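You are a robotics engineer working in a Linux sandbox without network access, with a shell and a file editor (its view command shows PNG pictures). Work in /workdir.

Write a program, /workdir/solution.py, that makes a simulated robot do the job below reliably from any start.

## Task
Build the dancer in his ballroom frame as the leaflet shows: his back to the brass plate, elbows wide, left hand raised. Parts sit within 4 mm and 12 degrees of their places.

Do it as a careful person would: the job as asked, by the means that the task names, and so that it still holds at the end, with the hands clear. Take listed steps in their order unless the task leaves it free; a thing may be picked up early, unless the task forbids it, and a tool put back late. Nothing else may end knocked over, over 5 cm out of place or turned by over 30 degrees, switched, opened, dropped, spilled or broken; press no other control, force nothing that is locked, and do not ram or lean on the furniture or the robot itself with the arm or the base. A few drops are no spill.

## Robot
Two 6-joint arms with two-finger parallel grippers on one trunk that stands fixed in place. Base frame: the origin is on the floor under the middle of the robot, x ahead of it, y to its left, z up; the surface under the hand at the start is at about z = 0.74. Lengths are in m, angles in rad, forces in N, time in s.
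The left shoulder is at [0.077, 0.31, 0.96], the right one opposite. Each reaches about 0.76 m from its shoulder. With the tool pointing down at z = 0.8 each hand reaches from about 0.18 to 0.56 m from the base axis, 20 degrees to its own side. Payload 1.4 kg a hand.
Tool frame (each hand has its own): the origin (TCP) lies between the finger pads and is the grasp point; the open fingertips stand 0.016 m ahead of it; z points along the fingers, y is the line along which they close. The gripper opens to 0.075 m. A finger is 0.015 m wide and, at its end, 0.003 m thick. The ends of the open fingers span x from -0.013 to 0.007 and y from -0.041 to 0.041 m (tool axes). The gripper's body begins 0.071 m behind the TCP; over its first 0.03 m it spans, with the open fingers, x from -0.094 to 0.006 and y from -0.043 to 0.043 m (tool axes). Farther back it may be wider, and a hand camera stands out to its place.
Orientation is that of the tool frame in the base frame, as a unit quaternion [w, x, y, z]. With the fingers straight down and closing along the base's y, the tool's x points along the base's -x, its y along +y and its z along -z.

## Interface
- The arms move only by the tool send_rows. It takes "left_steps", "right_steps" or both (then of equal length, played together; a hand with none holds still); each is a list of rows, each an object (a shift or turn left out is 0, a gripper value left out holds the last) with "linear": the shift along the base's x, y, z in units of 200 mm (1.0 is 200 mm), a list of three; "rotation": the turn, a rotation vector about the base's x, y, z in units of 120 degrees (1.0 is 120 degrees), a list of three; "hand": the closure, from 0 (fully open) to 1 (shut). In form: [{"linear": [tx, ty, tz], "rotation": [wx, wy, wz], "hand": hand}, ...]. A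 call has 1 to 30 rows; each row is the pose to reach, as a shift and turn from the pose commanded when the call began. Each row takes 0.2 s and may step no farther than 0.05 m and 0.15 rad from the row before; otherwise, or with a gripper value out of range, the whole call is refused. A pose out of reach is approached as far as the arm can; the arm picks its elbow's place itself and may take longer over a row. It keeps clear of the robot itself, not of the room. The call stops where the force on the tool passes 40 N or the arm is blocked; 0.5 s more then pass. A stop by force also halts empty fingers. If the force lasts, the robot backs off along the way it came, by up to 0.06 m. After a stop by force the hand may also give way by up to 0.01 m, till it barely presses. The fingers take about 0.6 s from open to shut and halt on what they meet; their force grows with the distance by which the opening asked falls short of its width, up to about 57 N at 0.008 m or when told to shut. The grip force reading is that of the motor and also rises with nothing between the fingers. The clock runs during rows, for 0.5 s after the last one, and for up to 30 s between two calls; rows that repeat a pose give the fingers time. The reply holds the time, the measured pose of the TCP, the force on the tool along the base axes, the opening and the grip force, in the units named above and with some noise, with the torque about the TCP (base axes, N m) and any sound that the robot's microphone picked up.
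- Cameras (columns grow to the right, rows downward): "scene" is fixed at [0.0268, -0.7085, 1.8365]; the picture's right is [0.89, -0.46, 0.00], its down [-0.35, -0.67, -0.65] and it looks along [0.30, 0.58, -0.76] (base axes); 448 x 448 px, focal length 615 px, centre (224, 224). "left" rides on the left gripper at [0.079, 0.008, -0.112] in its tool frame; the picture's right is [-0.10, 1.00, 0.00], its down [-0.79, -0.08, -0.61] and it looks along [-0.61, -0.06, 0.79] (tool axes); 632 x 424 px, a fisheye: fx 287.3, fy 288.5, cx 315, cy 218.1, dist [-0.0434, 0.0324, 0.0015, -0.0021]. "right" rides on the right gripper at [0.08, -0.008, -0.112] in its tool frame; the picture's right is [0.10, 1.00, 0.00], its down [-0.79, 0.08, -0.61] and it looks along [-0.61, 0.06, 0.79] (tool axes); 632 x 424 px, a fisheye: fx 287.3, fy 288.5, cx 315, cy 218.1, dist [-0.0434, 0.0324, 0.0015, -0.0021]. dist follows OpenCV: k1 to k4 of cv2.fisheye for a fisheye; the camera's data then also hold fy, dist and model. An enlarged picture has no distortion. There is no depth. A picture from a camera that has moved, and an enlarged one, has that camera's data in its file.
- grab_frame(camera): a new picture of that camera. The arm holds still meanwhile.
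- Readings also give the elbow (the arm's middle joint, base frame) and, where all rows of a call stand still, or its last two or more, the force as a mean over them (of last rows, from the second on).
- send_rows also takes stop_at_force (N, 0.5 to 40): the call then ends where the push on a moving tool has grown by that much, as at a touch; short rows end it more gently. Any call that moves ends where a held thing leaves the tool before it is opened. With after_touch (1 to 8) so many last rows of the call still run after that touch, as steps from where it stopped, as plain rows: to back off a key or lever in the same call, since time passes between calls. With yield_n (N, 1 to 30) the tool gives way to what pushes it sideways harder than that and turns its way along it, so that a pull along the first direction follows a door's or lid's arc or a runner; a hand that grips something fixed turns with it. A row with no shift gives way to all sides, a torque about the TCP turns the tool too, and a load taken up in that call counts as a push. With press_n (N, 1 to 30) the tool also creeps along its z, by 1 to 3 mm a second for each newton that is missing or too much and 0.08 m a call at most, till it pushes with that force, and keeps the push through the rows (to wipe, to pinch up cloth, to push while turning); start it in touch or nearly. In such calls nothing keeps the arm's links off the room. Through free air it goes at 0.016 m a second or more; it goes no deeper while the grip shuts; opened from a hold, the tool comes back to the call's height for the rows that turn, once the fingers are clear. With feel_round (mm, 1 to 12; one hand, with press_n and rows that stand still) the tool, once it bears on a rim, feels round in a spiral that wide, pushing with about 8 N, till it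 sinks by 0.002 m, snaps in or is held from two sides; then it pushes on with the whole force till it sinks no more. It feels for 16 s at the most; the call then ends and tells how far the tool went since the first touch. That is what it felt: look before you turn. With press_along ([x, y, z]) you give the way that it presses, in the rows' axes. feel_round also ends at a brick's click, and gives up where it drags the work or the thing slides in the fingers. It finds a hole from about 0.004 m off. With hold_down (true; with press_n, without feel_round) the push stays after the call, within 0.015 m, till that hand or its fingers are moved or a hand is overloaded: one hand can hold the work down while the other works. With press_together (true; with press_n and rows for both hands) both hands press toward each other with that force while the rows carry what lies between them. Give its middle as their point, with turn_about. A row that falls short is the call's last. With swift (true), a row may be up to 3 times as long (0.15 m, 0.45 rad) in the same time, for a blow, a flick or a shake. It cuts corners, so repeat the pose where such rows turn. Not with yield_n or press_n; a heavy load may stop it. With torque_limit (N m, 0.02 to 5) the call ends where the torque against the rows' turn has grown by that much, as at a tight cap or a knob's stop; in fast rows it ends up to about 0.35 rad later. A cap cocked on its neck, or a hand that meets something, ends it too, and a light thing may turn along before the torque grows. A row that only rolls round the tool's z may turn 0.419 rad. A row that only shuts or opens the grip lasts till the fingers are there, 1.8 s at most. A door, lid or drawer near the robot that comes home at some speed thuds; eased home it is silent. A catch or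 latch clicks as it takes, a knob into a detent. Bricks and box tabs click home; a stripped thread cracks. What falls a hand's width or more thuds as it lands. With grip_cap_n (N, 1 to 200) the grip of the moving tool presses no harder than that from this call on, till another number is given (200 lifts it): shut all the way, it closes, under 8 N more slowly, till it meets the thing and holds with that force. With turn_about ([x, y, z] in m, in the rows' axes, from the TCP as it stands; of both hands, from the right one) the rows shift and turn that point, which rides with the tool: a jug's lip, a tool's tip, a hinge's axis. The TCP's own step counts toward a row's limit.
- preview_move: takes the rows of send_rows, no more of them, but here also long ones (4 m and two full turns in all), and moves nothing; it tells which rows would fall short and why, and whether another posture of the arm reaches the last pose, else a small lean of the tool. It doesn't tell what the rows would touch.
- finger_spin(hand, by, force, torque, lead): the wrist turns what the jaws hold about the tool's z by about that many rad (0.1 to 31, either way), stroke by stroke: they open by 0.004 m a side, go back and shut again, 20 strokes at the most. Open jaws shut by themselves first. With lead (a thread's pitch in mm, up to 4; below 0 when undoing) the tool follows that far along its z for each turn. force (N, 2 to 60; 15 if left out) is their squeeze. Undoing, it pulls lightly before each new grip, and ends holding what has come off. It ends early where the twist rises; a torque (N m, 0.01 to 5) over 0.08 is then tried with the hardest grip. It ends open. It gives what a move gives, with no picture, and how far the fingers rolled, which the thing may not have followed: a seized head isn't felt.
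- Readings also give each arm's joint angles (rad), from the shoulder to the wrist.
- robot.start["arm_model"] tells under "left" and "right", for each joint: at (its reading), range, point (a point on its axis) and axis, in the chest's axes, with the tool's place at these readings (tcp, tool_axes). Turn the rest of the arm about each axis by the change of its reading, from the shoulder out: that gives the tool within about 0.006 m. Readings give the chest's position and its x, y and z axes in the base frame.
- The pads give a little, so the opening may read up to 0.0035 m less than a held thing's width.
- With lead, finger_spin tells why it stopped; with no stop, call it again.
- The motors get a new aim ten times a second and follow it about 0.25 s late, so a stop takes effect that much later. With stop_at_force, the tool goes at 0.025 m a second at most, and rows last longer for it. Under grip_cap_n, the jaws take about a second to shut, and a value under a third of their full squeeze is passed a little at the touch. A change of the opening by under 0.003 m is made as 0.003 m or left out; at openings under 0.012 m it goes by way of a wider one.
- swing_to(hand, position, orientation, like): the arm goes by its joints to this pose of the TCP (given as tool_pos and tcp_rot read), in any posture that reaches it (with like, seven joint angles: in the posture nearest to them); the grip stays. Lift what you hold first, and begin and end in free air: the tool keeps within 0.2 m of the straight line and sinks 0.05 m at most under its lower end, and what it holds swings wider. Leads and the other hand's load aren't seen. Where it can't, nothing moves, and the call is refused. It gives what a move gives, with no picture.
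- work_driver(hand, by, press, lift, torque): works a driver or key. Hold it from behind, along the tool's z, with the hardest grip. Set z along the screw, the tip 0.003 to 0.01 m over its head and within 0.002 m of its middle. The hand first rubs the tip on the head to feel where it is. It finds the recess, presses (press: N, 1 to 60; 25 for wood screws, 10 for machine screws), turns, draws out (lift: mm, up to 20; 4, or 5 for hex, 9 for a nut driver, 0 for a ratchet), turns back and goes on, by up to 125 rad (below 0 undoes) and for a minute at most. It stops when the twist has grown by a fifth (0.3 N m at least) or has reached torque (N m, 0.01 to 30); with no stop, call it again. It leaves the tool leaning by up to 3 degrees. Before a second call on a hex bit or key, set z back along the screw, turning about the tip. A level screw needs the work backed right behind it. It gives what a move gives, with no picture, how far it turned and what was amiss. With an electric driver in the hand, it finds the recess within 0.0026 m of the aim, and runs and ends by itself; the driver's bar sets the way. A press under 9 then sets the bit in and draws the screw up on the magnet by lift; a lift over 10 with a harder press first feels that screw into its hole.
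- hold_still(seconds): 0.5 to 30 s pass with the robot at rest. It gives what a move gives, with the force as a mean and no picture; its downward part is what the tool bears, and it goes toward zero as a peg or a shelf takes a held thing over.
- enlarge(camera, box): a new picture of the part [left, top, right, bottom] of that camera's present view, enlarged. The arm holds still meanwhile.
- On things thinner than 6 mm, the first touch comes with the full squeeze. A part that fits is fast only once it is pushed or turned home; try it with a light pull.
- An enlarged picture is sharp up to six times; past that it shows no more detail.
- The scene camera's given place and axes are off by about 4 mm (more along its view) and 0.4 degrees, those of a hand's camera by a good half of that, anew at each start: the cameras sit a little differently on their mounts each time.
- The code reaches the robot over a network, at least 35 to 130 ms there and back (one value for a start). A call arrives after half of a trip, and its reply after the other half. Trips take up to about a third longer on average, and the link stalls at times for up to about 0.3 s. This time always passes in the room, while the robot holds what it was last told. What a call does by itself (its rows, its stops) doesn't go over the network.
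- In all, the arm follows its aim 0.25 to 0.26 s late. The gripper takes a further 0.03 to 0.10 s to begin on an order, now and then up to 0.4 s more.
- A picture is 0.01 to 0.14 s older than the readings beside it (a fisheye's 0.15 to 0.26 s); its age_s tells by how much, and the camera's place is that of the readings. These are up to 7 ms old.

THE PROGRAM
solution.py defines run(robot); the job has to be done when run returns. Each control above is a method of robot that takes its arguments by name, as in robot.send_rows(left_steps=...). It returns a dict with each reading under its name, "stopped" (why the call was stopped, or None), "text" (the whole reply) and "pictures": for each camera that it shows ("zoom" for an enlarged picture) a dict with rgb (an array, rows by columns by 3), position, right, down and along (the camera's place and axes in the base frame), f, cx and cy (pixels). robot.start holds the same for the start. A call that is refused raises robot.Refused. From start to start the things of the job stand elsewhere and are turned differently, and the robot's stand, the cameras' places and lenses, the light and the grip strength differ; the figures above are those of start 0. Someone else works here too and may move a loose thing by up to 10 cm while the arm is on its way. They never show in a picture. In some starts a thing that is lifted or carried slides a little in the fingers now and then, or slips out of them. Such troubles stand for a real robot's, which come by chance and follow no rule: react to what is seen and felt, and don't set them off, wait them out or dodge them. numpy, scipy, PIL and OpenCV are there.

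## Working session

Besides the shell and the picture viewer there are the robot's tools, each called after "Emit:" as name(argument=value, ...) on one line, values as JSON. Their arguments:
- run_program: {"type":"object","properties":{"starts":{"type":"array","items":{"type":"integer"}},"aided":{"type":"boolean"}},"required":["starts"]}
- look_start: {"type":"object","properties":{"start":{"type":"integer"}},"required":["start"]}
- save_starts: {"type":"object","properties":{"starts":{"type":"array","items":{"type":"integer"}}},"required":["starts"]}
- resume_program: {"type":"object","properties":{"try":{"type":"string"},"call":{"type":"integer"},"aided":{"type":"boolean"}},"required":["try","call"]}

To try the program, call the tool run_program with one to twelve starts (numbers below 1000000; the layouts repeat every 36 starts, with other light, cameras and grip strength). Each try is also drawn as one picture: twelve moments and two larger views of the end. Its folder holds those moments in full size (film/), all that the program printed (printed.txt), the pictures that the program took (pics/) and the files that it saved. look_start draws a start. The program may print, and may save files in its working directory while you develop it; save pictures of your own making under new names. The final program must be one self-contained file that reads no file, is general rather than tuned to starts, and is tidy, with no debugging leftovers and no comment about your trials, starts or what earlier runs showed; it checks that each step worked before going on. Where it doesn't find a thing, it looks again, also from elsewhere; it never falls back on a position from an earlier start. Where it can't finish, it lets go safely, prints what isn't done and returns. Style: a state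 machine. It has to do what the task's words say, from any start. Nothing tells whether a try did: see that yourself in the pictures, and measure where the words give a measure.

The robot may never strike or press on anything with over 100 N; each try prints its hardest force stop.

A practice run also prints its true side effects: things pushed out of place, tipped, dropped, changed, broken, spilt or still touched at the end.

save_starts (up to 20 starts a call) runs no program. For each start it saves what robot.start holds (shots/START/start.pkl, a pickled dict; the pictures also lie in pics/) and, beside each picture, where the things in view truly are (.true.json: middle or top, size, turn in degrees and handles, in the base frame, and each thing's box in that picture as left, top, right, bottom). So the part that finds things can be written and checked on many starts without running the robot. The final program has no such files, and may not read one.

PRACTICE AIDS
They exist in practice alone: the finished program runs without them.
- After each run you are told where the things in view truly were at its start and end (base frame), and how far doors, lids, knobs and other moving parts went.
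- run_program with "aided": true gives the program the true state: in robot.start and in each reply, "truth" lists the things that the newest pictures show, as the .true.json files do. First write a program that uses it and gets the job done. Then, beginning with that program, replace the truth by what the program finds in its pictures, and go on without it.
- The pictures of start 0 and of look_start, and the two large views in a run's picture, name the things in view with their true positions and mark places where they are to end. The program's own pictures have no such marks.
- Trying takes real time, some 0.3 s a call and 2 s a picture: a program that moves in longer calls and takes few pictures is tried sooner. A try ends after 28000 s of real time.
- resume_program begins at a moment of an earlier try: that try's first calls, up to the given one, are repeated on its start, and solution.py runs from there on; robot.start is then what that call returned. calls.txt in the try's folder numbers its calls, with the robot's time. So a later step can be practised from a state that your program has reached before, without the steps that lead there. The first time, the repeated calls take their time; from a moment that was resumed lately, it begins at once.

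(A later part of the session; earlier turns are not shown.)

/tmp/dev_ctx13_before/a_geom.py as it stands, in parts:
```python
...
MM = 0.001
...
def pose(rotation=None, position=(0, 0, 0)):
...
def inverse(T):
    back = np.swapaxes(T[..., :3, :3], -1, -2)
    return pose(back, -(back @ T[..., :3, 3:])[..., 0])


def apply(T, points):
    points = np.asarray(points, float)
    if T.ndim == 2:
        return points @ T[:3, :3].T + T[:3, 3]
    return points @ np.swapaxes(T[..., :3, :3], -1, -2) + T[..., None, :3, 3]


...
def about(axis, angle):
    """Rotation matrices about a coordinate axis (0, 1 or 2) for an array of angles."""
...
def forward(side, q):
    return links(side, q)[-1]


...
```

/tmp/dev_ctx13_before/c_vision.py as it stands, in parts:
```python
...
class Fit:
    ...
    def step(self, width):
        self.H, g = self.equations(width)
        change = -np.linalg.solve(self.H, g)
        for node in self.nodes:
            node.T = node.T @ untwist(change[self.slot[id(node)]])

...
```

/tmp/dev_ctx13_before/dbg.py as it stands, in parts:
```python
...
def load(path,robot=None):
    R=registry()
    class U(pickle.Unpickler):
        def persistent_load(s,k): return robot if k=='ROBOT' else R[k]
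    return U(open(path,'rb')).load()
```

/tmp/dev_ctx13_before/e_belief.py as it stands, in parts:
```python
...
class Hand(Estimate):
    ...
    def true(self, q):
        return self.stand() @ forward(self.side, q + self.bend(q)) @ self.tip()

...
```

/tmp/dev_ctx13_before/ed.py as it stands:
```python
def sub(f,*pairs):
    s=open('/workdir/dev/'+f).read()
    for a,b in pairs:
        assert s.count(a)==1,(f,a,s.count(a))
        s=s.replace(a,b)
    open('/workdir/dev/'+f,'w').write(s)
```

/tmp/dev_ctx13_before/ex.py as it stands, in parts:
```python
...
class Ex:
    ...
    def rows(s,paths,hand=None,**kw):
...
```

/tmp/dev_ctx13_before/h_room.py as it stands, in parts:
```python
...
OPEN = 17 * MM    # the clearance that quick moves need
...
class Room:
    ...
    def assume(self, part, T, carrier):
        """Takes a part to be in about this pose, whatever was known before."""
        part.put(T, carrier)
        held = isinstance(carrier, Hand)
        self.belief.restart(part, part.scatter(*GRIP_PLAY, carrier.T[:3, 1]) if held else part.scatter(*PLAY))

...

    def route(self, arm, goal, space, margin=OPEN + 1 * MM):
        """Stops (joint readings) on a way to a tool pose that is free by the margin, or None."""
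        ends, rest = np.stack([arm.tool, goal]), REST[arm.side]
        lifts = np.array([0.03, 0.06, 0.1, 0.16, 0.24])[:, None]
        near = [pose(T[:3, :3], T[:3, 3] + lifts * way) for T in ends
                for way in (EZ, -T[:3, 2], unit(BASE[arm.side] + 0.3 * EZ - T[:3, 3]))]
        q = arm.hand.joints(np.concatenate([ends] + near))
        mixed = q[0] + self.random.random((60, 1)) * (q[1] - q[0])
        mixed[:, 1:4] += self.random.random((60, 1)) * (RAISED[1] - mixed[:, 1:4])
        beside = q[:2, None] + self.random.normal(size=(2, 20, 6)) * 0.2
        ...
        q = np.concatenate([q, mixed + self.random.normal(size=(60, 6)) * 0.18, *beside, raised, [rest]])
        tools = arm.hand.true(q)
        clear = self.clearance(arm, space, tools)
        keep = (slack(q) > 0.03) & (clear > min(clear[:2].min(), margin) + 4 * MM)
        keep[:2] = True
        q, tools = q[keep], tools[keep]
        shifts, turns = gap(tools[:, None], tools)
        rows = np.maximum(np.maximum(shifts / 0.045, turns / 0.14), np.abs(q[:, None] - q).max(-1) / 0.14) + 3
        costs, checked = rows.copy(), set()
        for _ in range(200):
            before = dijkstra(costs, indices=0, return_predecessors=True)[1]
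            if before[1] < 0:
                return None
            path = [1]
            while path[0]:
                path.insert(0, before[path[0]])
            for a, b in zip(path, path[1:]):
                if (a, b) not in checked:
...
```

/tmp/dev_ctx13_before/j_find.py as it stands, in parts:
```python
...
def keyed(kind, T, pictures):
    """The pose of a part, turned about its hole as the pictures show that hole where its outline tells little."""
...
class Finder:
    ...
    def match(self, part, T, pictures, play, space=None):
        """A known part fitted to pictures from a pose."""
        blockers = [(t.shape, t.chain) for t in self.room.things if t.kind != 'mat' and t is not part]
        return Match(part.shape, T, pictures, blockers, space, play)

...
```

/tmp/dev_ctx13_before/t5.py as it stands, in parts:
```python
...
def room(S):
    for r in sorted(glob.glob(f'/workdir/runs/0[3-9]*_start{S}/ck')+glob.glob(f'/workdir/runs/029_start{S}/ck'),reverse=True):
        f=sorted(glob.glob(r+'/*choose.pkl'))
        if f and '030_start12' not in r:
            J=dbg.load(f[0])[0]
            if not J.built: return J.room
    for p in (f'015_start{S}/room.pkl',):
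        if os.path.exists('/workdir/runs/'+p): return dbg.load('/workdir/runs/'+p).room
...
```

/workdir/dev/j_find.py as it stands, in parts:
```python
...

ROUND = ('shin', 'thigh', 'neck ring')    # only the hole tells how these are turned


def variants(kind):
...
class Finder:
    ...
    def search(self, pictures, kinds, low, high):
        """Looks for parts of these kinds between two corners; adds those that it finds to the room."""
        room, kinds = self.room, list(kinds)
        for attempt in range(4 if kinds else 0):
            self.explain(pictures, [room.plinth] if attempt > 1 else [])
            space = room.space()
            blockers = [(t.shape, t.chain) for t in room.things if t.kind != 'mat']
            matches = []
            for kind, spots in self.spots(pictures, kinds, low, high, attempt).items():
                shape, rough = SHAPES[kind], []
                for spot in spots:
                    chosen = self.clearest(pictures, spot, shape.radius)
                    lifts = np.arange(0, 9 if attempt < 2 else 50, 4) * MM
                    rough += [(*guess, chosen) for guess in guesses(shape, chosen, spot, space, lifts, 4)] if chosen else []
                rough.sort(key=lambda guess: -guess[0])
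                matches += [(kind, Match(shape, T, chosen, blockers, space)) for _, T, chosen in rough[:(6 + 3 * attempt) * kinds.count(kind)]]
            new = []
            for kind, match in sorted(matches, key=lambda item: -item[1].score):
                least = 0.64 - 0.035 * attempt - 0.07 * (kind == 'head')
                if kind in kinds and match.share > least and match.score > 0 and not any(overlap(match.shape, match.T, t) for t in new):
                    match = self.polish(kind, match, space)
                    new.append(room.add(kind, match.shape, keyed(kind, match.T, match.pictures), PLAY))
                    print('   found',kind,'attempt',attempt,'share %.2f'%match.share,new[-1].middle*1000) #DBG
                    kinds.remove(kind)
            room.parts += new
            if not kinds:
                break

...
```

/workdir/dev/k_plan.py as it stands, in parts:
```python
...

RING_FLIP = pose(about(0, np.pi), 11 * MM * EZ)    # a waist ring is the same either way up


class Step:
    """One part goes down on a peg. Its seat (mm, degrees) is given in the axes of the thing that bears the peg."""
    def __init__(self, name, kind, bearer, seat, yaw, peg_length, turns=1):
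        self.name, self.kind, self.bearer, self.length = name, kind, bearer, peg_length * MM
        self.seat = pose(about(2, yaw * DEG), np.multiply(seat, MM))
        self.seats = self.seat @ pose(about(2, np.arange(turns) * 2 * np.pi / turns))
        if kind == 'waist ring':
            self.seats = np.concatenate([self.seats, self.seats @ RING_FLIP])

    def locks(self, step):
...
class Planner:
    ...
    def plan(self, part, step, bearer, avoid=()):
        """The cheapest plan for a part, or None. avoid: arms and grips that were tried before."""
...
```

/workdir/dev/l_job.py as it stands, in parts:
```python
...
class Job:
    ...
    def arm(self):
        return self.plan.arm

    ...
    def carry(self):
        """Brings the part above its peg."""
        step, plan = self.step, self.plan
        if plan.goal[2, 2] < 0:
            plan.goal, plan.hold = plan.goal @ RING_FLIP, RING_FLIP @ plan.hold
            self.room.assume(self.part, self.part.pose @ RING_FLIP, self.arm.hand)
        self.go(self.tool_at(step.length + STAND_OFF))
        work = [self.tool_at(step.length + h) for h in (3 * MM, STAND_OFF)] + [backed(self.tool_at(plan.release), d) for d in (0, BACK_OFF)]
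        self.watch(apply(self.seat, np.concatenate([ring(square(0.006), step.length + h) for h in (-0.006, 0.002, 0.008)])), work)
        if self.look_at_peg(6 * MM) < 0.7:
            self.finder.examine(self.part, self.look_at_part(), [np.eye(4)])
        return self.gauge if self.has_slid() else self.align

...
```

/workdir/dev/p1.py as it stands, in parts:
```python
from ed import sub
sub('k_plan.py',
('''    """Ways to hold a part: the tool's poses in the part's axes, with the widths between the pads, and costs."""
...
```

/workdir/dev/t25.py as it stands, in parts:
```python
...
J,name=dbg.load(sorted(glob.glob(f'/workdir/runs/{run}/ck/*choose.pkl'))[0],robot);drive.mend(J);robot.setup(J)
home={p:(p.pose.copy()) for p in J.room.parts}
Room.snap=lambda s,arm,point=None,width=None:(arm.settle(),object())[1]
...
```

View /workdir/pics/t.png

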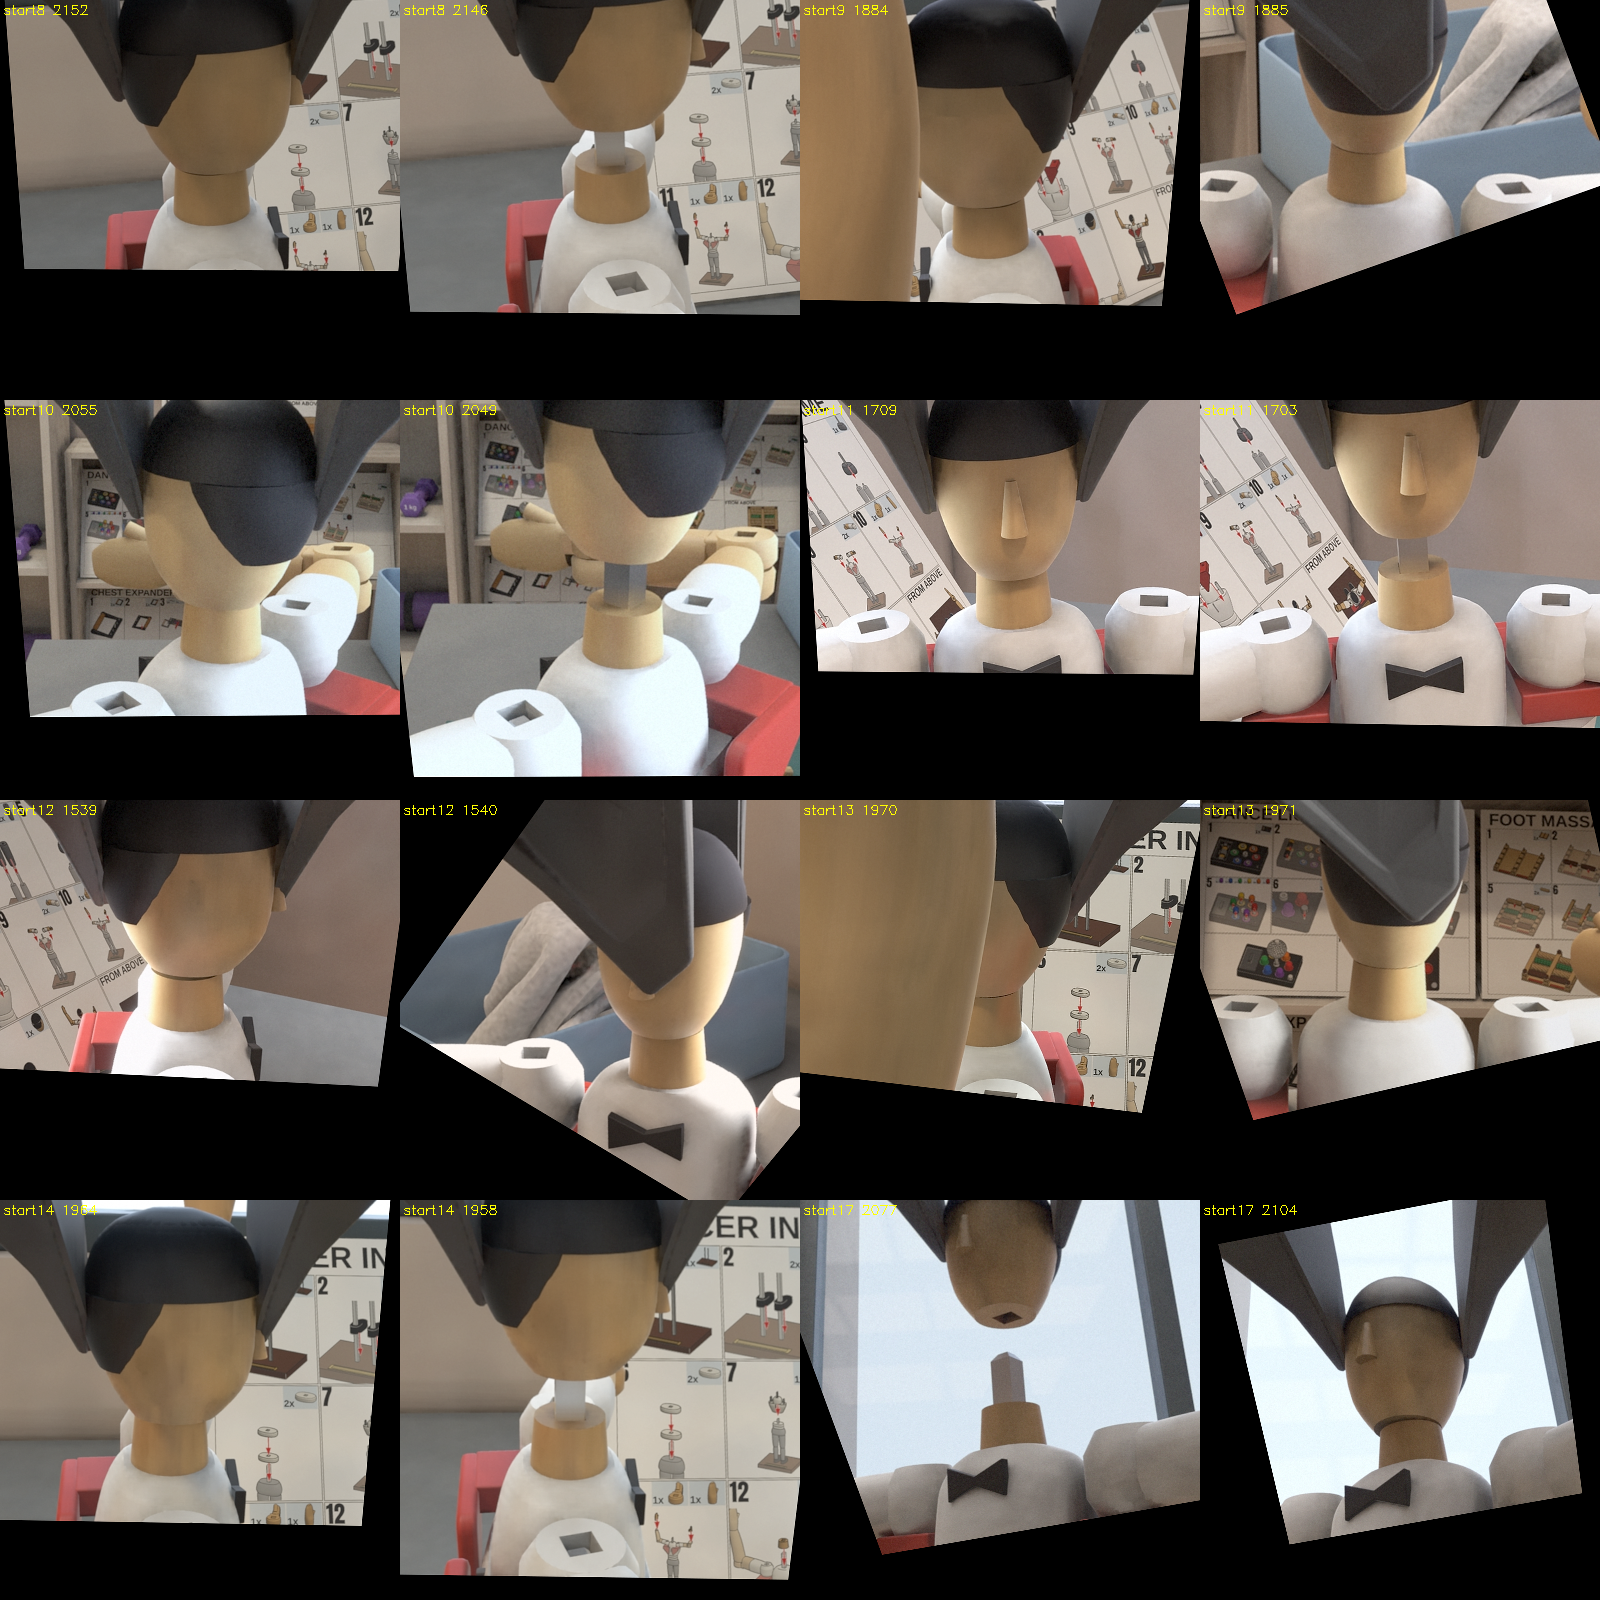

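```bash
cd /workdir; python - <<'EOF'
import json,glob,collections
T=collections.defaultdict(list)
for s in range(18):
    seen={}
    for f in glob.glob(f'shots/{s}/pics/*.true.json'):
        for t in json.load(open(f))['things']: seen[(t['name'],tuple(t['centre']))]=t
    for (n,c),t in seen.items(): T[n].append(t['tilt'])
for n,v in T.items(): print(n,sorted(v))
EOF
cd dev; python - <<'EOF'
import os
os.environ['OMP_NUM_THREADS']='1'
from l_job import *
import dbg,glob
for run in sorted(glob.glob('/workdir/runs/037_start*')):
    out=[]
    for f in sorted(glob.glob(run+'/ck/*_carry.pkl')):
        J,_=dbg.load(f)
        if J.step.kind=='waist ring': out.append((int(os.path.basename(f)[:4]),'flip' if J.plan.goal[2,2]<0 else 'same'))
    J,_=dbg.load(sorted(glob.glob(run+'/ck/*_choose.pkl'))[0])
    print(run[-7:],out,[round(p.pose[2,2],2) for p in J.room.parts if p.kind=='waist ring'])
EOF
```

```text
figure plinth [0, 0, 0, 0, 0, 0, 0, 0, 0, 0, 0, 0, 0, 0, 0, 0, 0, 0]
toy shoe [0, 0, 0, 0, 0, 0, 0, 0, 0, 0, 0, 0, 0, 0, 0, 0, 0, 0, 0, 0, 0, 0, 0, 0, 14, 14, 14, 15, 16, 16, 19, 26, 27, 32, 37, 37]
pelvis block [0, 0, 0, 0, 0, 0, 0, 0, 0, 0, 0, 0, 0, 0, 15, 16, 19, 21]
chest block [0, 0, 0, 0, 0, 0, 0, 0, 0, 0, 0, 0, 0, 0, 14, 81, 85, 102]
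waist ring [0, 0, 0, 0, 0, 0, 0, 0, 0, 0, 0, 0, 0, 0, 0, 0, 0, 0, 0, 0, 0, 0, 0, 0, 0, 0, 0, 0, 0, 0, 0, 13, 14, 17, 23, 24]
left scapula [0, 0, 0, 0, 0, 0, 44, 44, 45, 45, 45, 45, 45, 45, 45, 45, 45, 45]
right scapula [0, 0, 0, 0, 0, 0, 0, 0, 0, 0, 44, 45, 45, 45, 46, 90, 90, 180]
upper arm [0, 0, 0, 0, 0, 0, 0, 0, 0, 0, 0, 0, 0, 0, 0, 0, 0, 0, 0, 0, 0, 0, 0, 0, 0, 0, 0, 0, 0, 0, 0, 0, 0, 0, 0, 12]
raised forearm [0, 0, 0, 0, 0, 0, 0, 0, 0, 0, 0, 0, 0, 0, 0, 0, 0, 80]
level forearm [0, 0, 0, 0, 0, 0, 0, 0, 0, 0, 0, 0, 0, 0, 0, 15, 62, 90]
raised hand [0, 0, 0, 0, 0, 0, 0, 0, 0, 0, 0, 0, 0, 0, 0, 0, 0, 0]
level hand [1, 2, 15, 15, 15, 15, 15, 15, 15, 15, 15, 15, 15, 24, 38, 38, 46, 90]
neck ring [0, 0, 0, 0, 0, 0, 0, 0, 0, 0, 0, 0, 0, 0, 0, 0, 0, 43]
start10 [(1140, 'flip'), (1218, 'flip')] [np.float64(-1.0), np.float64(1.0)]
start11 [(693, 'flip'), (751, 'flip')] [np.float64(-1.0), np.float64(-1.0)]
start12 [(649, 'same'), (706, 'flip')] [np.float64(1.0), np.float64(-1.0)]
start13 [(832, 'same'), (894, 'same')] [np.float64(1.0), np.float64(1.0)]
start14 [(914, 'same'), (995, 'flip')] [np.float64(1.0), np.float64(1.0)]
start17 [(617, 'same'), (675, 'same')] [np.float64(1.0), np.float64(1.0)]
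_start8 [(628, 'same'), (708, 'same')] [np.float64(1.0), np.float64(1.0)]
_start9 [(766, 'same'), (867, 'same')] [np.float64(1.0), np.float64(0.93)]
```

```bash
cd /workdir/dev; grep -n "RING_FLIP" *.py | cut -c1-160; python - <<'EOF'
from ed import sub
sub('k_plan.py',("""RING_FLIP = pose(about(0, np.pi), 11 * MM * EZ)    # a waist ring is the same either way up


""",""),("""        if kind == 'waist ring':
            self.seats = np.concatenate([self.seats, self.seats @ RING_FLIP])
""",""))
sub('l_job.py',("""        if plan.goal[2, 2] < 0:
            plan.goal, plan.hold = plan.goal @ RING_FLIP, RING_FLIP @ plan.hold
            self.room.assume(self.part, self.part.pose @ RING_FLIP, self.arm.hand)
""",""))
sub('j_find.py',("""ROUND = ('shin', 'thigh', 'neck ring')    # only the hole tells how these are turned
""","""ROUND = ('shin', 'thigh', 'neck ring')    # only the hole tells how these are turned
RING_FLIP = pose(about(0, np.pi), 11 * MM * EZ)    # a waist ring looks the same either way up; it keeps the side up that it is found with
"""),("""                    new.append(room.add(kind, match.shape, keyed(kind, match.T, match.pictures), PLAY))
""","""                    T = match.T @ RING_FLIP if kind == 'waist ring' and match.T[2, 2] < 0 else match.T
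                    new.append(room.add(kind, match.shape, keyed(kind, T, match.pictures), PLAY))
"""))
sub('t25.py',("home={p:","for p in J.room.parts:\n    if p.kind=='waist ring' and p.pose[2,2]<0: p.put(p.pose@RING_FLIP,p.carrier)\nhome={p:"))
EOF
sed -n '/^# -* the leaflet/,/^STEPS/p' k_plan.py; (timeout 570 python t25.py 037_start10 0 1 > /tmp/m1.out 2>&1;timeout 570 python t25.py 037_start9 0.05 1 > /tmp/m3.out 2>&1 &) & (timeout 570 python t25.py 037_start14 0 1 > /tmp/m2.out 2>&1; timeout 570 python t25.py 037_start17 0.05 2 > /tmp/m4.out 2>&1 &) ; sleep 240; for i in 1 2 3 4; do cat /tmp/m$i.out; done
```

```text
k_plan.py:6:RING_FLIP = pose(about(0, np.pi), 11 * MM * EZ)    # a waist ring is the same either way up
k_plan.py:17:            self.seats = np.concatenate([self.seats, self.seats @ RING_FLIP])
l_job.py:342:            plan.goal, plan.hold = plan.goal @ RING_FLIP, RING_FLIP @ plan.hold
l_job.py:343:            self.room.assume(self.part, self.part.pose @ RING_FLIP, self.arm.hand)
# ---------------------------------------------------------------- the leaflet's steps

class Step:
    """One part goes down on a peg. Its seat (mm, degrees) is given in the axes of the thing that bears the peg."""

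    def __init__(self, name, kind, bearer, seat, yaw, peg_length, turns=1):
        self.name, self.kind, self.bearer, self.length = name, kind, bearer, peg_length * MM
        self.seat = pose(about(2, yaw * DEG), np.multiply(seat, MM))
        self.seats = self.seat @ pose(about(2, np.arange(turns) * 2 * np.pi / turns))

    def locks(self, step):
        """Whether this step's part keeps that of another step from coming off."""
        apart = self.seat[:3, 3] - step.seat[:3, 3]
        return self.bearer == step.name or (self.bearer == step.bearer and apart[2] > 0 and abs(apart[0]) < 20 * MM)


STEPS = [
left shoe          16s approach carry
right shoe         25s approach carry
left shin          13s approach carry
right shin         18s approach carry
left thigh         12s approach carry
right thigh         3s approach carry
pelvis             12s approach carry
lower waist ring    9s approach carry
upper waist ring    9s approach offer approach carry
chest               5s approach carry
left scapula        6s approach offer approach carry
right scapula       7s approach put_down approach carry
left upper arm      3s approach carry
right upper arm     6s approach carry
raised forearm     20s approach carry
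level forearm      23s approach approach carry
raised hand         6s approach carry
level hand         13s approach put_down approach carry
neck ring           2s approach carry
The dancer is built.
approach carry review finish calls 691 rows 6730
worst seat [0. 0.] 20
table x 0.40 carried rows 568 outside 0.00 <4cm 0.00 <8cm 0.10 height 0.23
left shoe           4s approach carry
right shoe          9s approach carry
left shin           4s approach carry
right shin         11s approach carry
left thigh          5s approach carry
right thigh         3s approach carry
pelvis             11s approach carry
lower waist ring   10s approach carry
upper waist ring   21s approach offer approach carry
chest               5s approach carry
left scapula        7s approach offer approach carry
right scapula      13s approach offer approach put_down approach carry
left upper arm      8s approach carry
right upper arm     7s approach put_down approach carry
raised forearm     15s approach carry
level forearm      16s approach offer approach carry
raised hand         7s approach carry
level hand          9s approach put_down approach carry
neck ring           5s approach carry
The dancer is built.
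approach put_down approach carry review finish calls 747 rows 7373
worst seat [0. 0.] 20
table x 0.48 carried rows 642 outside 0.05 <4cm 0.09 <8cm 0.20 height 0.24
left shoe          25s approach carry
right shoe         19s approach put_down approach carry
left shin           9s approach carry
right shin         10s approach carry
left thigh          6s approach carry
right thigh         4s approach carry
pelvis             14s approach carry tamp
lower waist ring: the part or its peg is not where it should be
lower waist ring   11s approach carry recover
upper waist ring   15s approach put_down approach carry
chest              15s approach offer approach carry
left scapula       11s approach carry
right scapula       7s approach offer approach carry
left upper arm      4s approach carry
right upper arm     4s approach carry
raised forearm: the fingers missed the part
raised forearm: the part is not where it was
raised forearm     16s approach recover approach recover seek approach carry
left shoe          20s approach carry
right shoe         27s approach carry
left shin: the fingers missed the part
left shin          46s approach recover approach carry tamp
right shin: the part or its peg is not where it should be
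right shin         18s approach carry recover carry
left thigh          3s approach carry
right thigh: the part is not where it was
right thigh         5s approach recover seek approach carry
pelvis              4s approach carry
lower waist ring    3s approach carry
upper waist ring    8s approach carry
chest: the fingers missed the part
chest: the fingers missed the part
chest              22s approach recover approach offer approach recover approach carry
left scapula: the fingers missed the part
left scapula       29s approach offer approach recover approach carry
right scapula      13s approach offer approach put_down approach carry
left upper arm      3s approach carry
right upper arm    14s approach carry tamp
raised forearm     19s approach offer approach carry
```

```bash
cd /workdir/dev; sleep 30; tail -n 3 /tmp/m3.out; tail -n 3 /tmp/m4.out; python - <<'EOF'
from ed import sub
sub('h_room.py',("""        costs, checked = rows.copy(), set()
""","""        costs, checked = rows * (1 + 3 * self.overhang(arm, q) if arm.held else 1), set()
"""),("""    def route(self, arm, goal, space, margin=OPEN + 1 * MM):
""","""    def overhang(self, arm, q):
        \"\"\"How much the way between each two joint readings takes what the hand holds near or past the table's edge.\"\"\"
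        tools = forward(arm.side, np.linspace(q[:, None], q, 7)[1::2])
        places = apply(inverse(self.table.T), tools[..., :3, 3])[..., :2]
        inside = np.minimum(places - TABLE_LOW, TABLE_HIGH - places).min(-1)
        return (1 - inside / 0.09).clip(0, 1.5).mean(0)

    def route(self, arm, goal, space, margin=OPEN + 1 * MM):
"""))
EOF
sed -n '/^def apply/,/^$/p' a_geom.py; (timeout 570 python t25.py 037_start11 0 1 > /tmp/m1.out 2>&1 &);  timeout 570 python t25.py 037_start14 0 1 > /tmp/m2.out 2>&1; sleep 10; tail -n 3 /tmp/m1.out; cat /tmp/m2.out
```

```text
raised forearm     16s approach recover approach recover seek approach carry
level forearm: the part is not where it was
level forearm      18s approach recover seek approach put_down approach carry
approach carry review finish calls 876 rows 8594
worst seat [0. 0.] 20
table x 0.34 carried rows 665 outside 0.01 <4cm 0.02 <8cm 0.04 height 0.23
def apply(T, points):
    points = np.asarray(points, float)
    if T.ndim == 2:
        return points @ T[:3, :3].T + T[:3, 3]
    return points @ np.swapaxes(T[..., :3, :3], -1, -2) + T[..., None, :3, 3]

approach put_down approach carry review finish calls 700 rows 6687
worst seat [0. 0.] 20
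table x 0.47 carried rows 540 outside 0.00 <4cm 0.00 <8cm 0.03 height 0.23
left shoe           6s approach carry
right shoe         13s approach carry
left shin           5s approach carry
right shin         15s approach carry
left thigh          8s approach carry
right thigh         4s approach carry
pelvis             15s approach carry
lower waist ring   14s approach carry
upper waist ring   26s approach offer approach carry
chest               4s approach carry
left scapula        7s approach offer approach carry
right scapula      12s approach offer approach put_down approach carry
left upper arm      7s approach carry
right upper arm     7s approach put_down approach carry
raised forearm     13s approach carry
level forearm      15s approach offer approach carry
raised hand         7s approach carry
level hand          8s approach put_down approach carry
neck ring           6s approach carry
The dancer is built.
approach put_down approach carry review finish calls 748 rows 7371
worst seat [0. 0.] 20
table x 0.48 carried rows 637 outside 0.00 <4cm 0.03 <8cm 0.08 height 0.24
```

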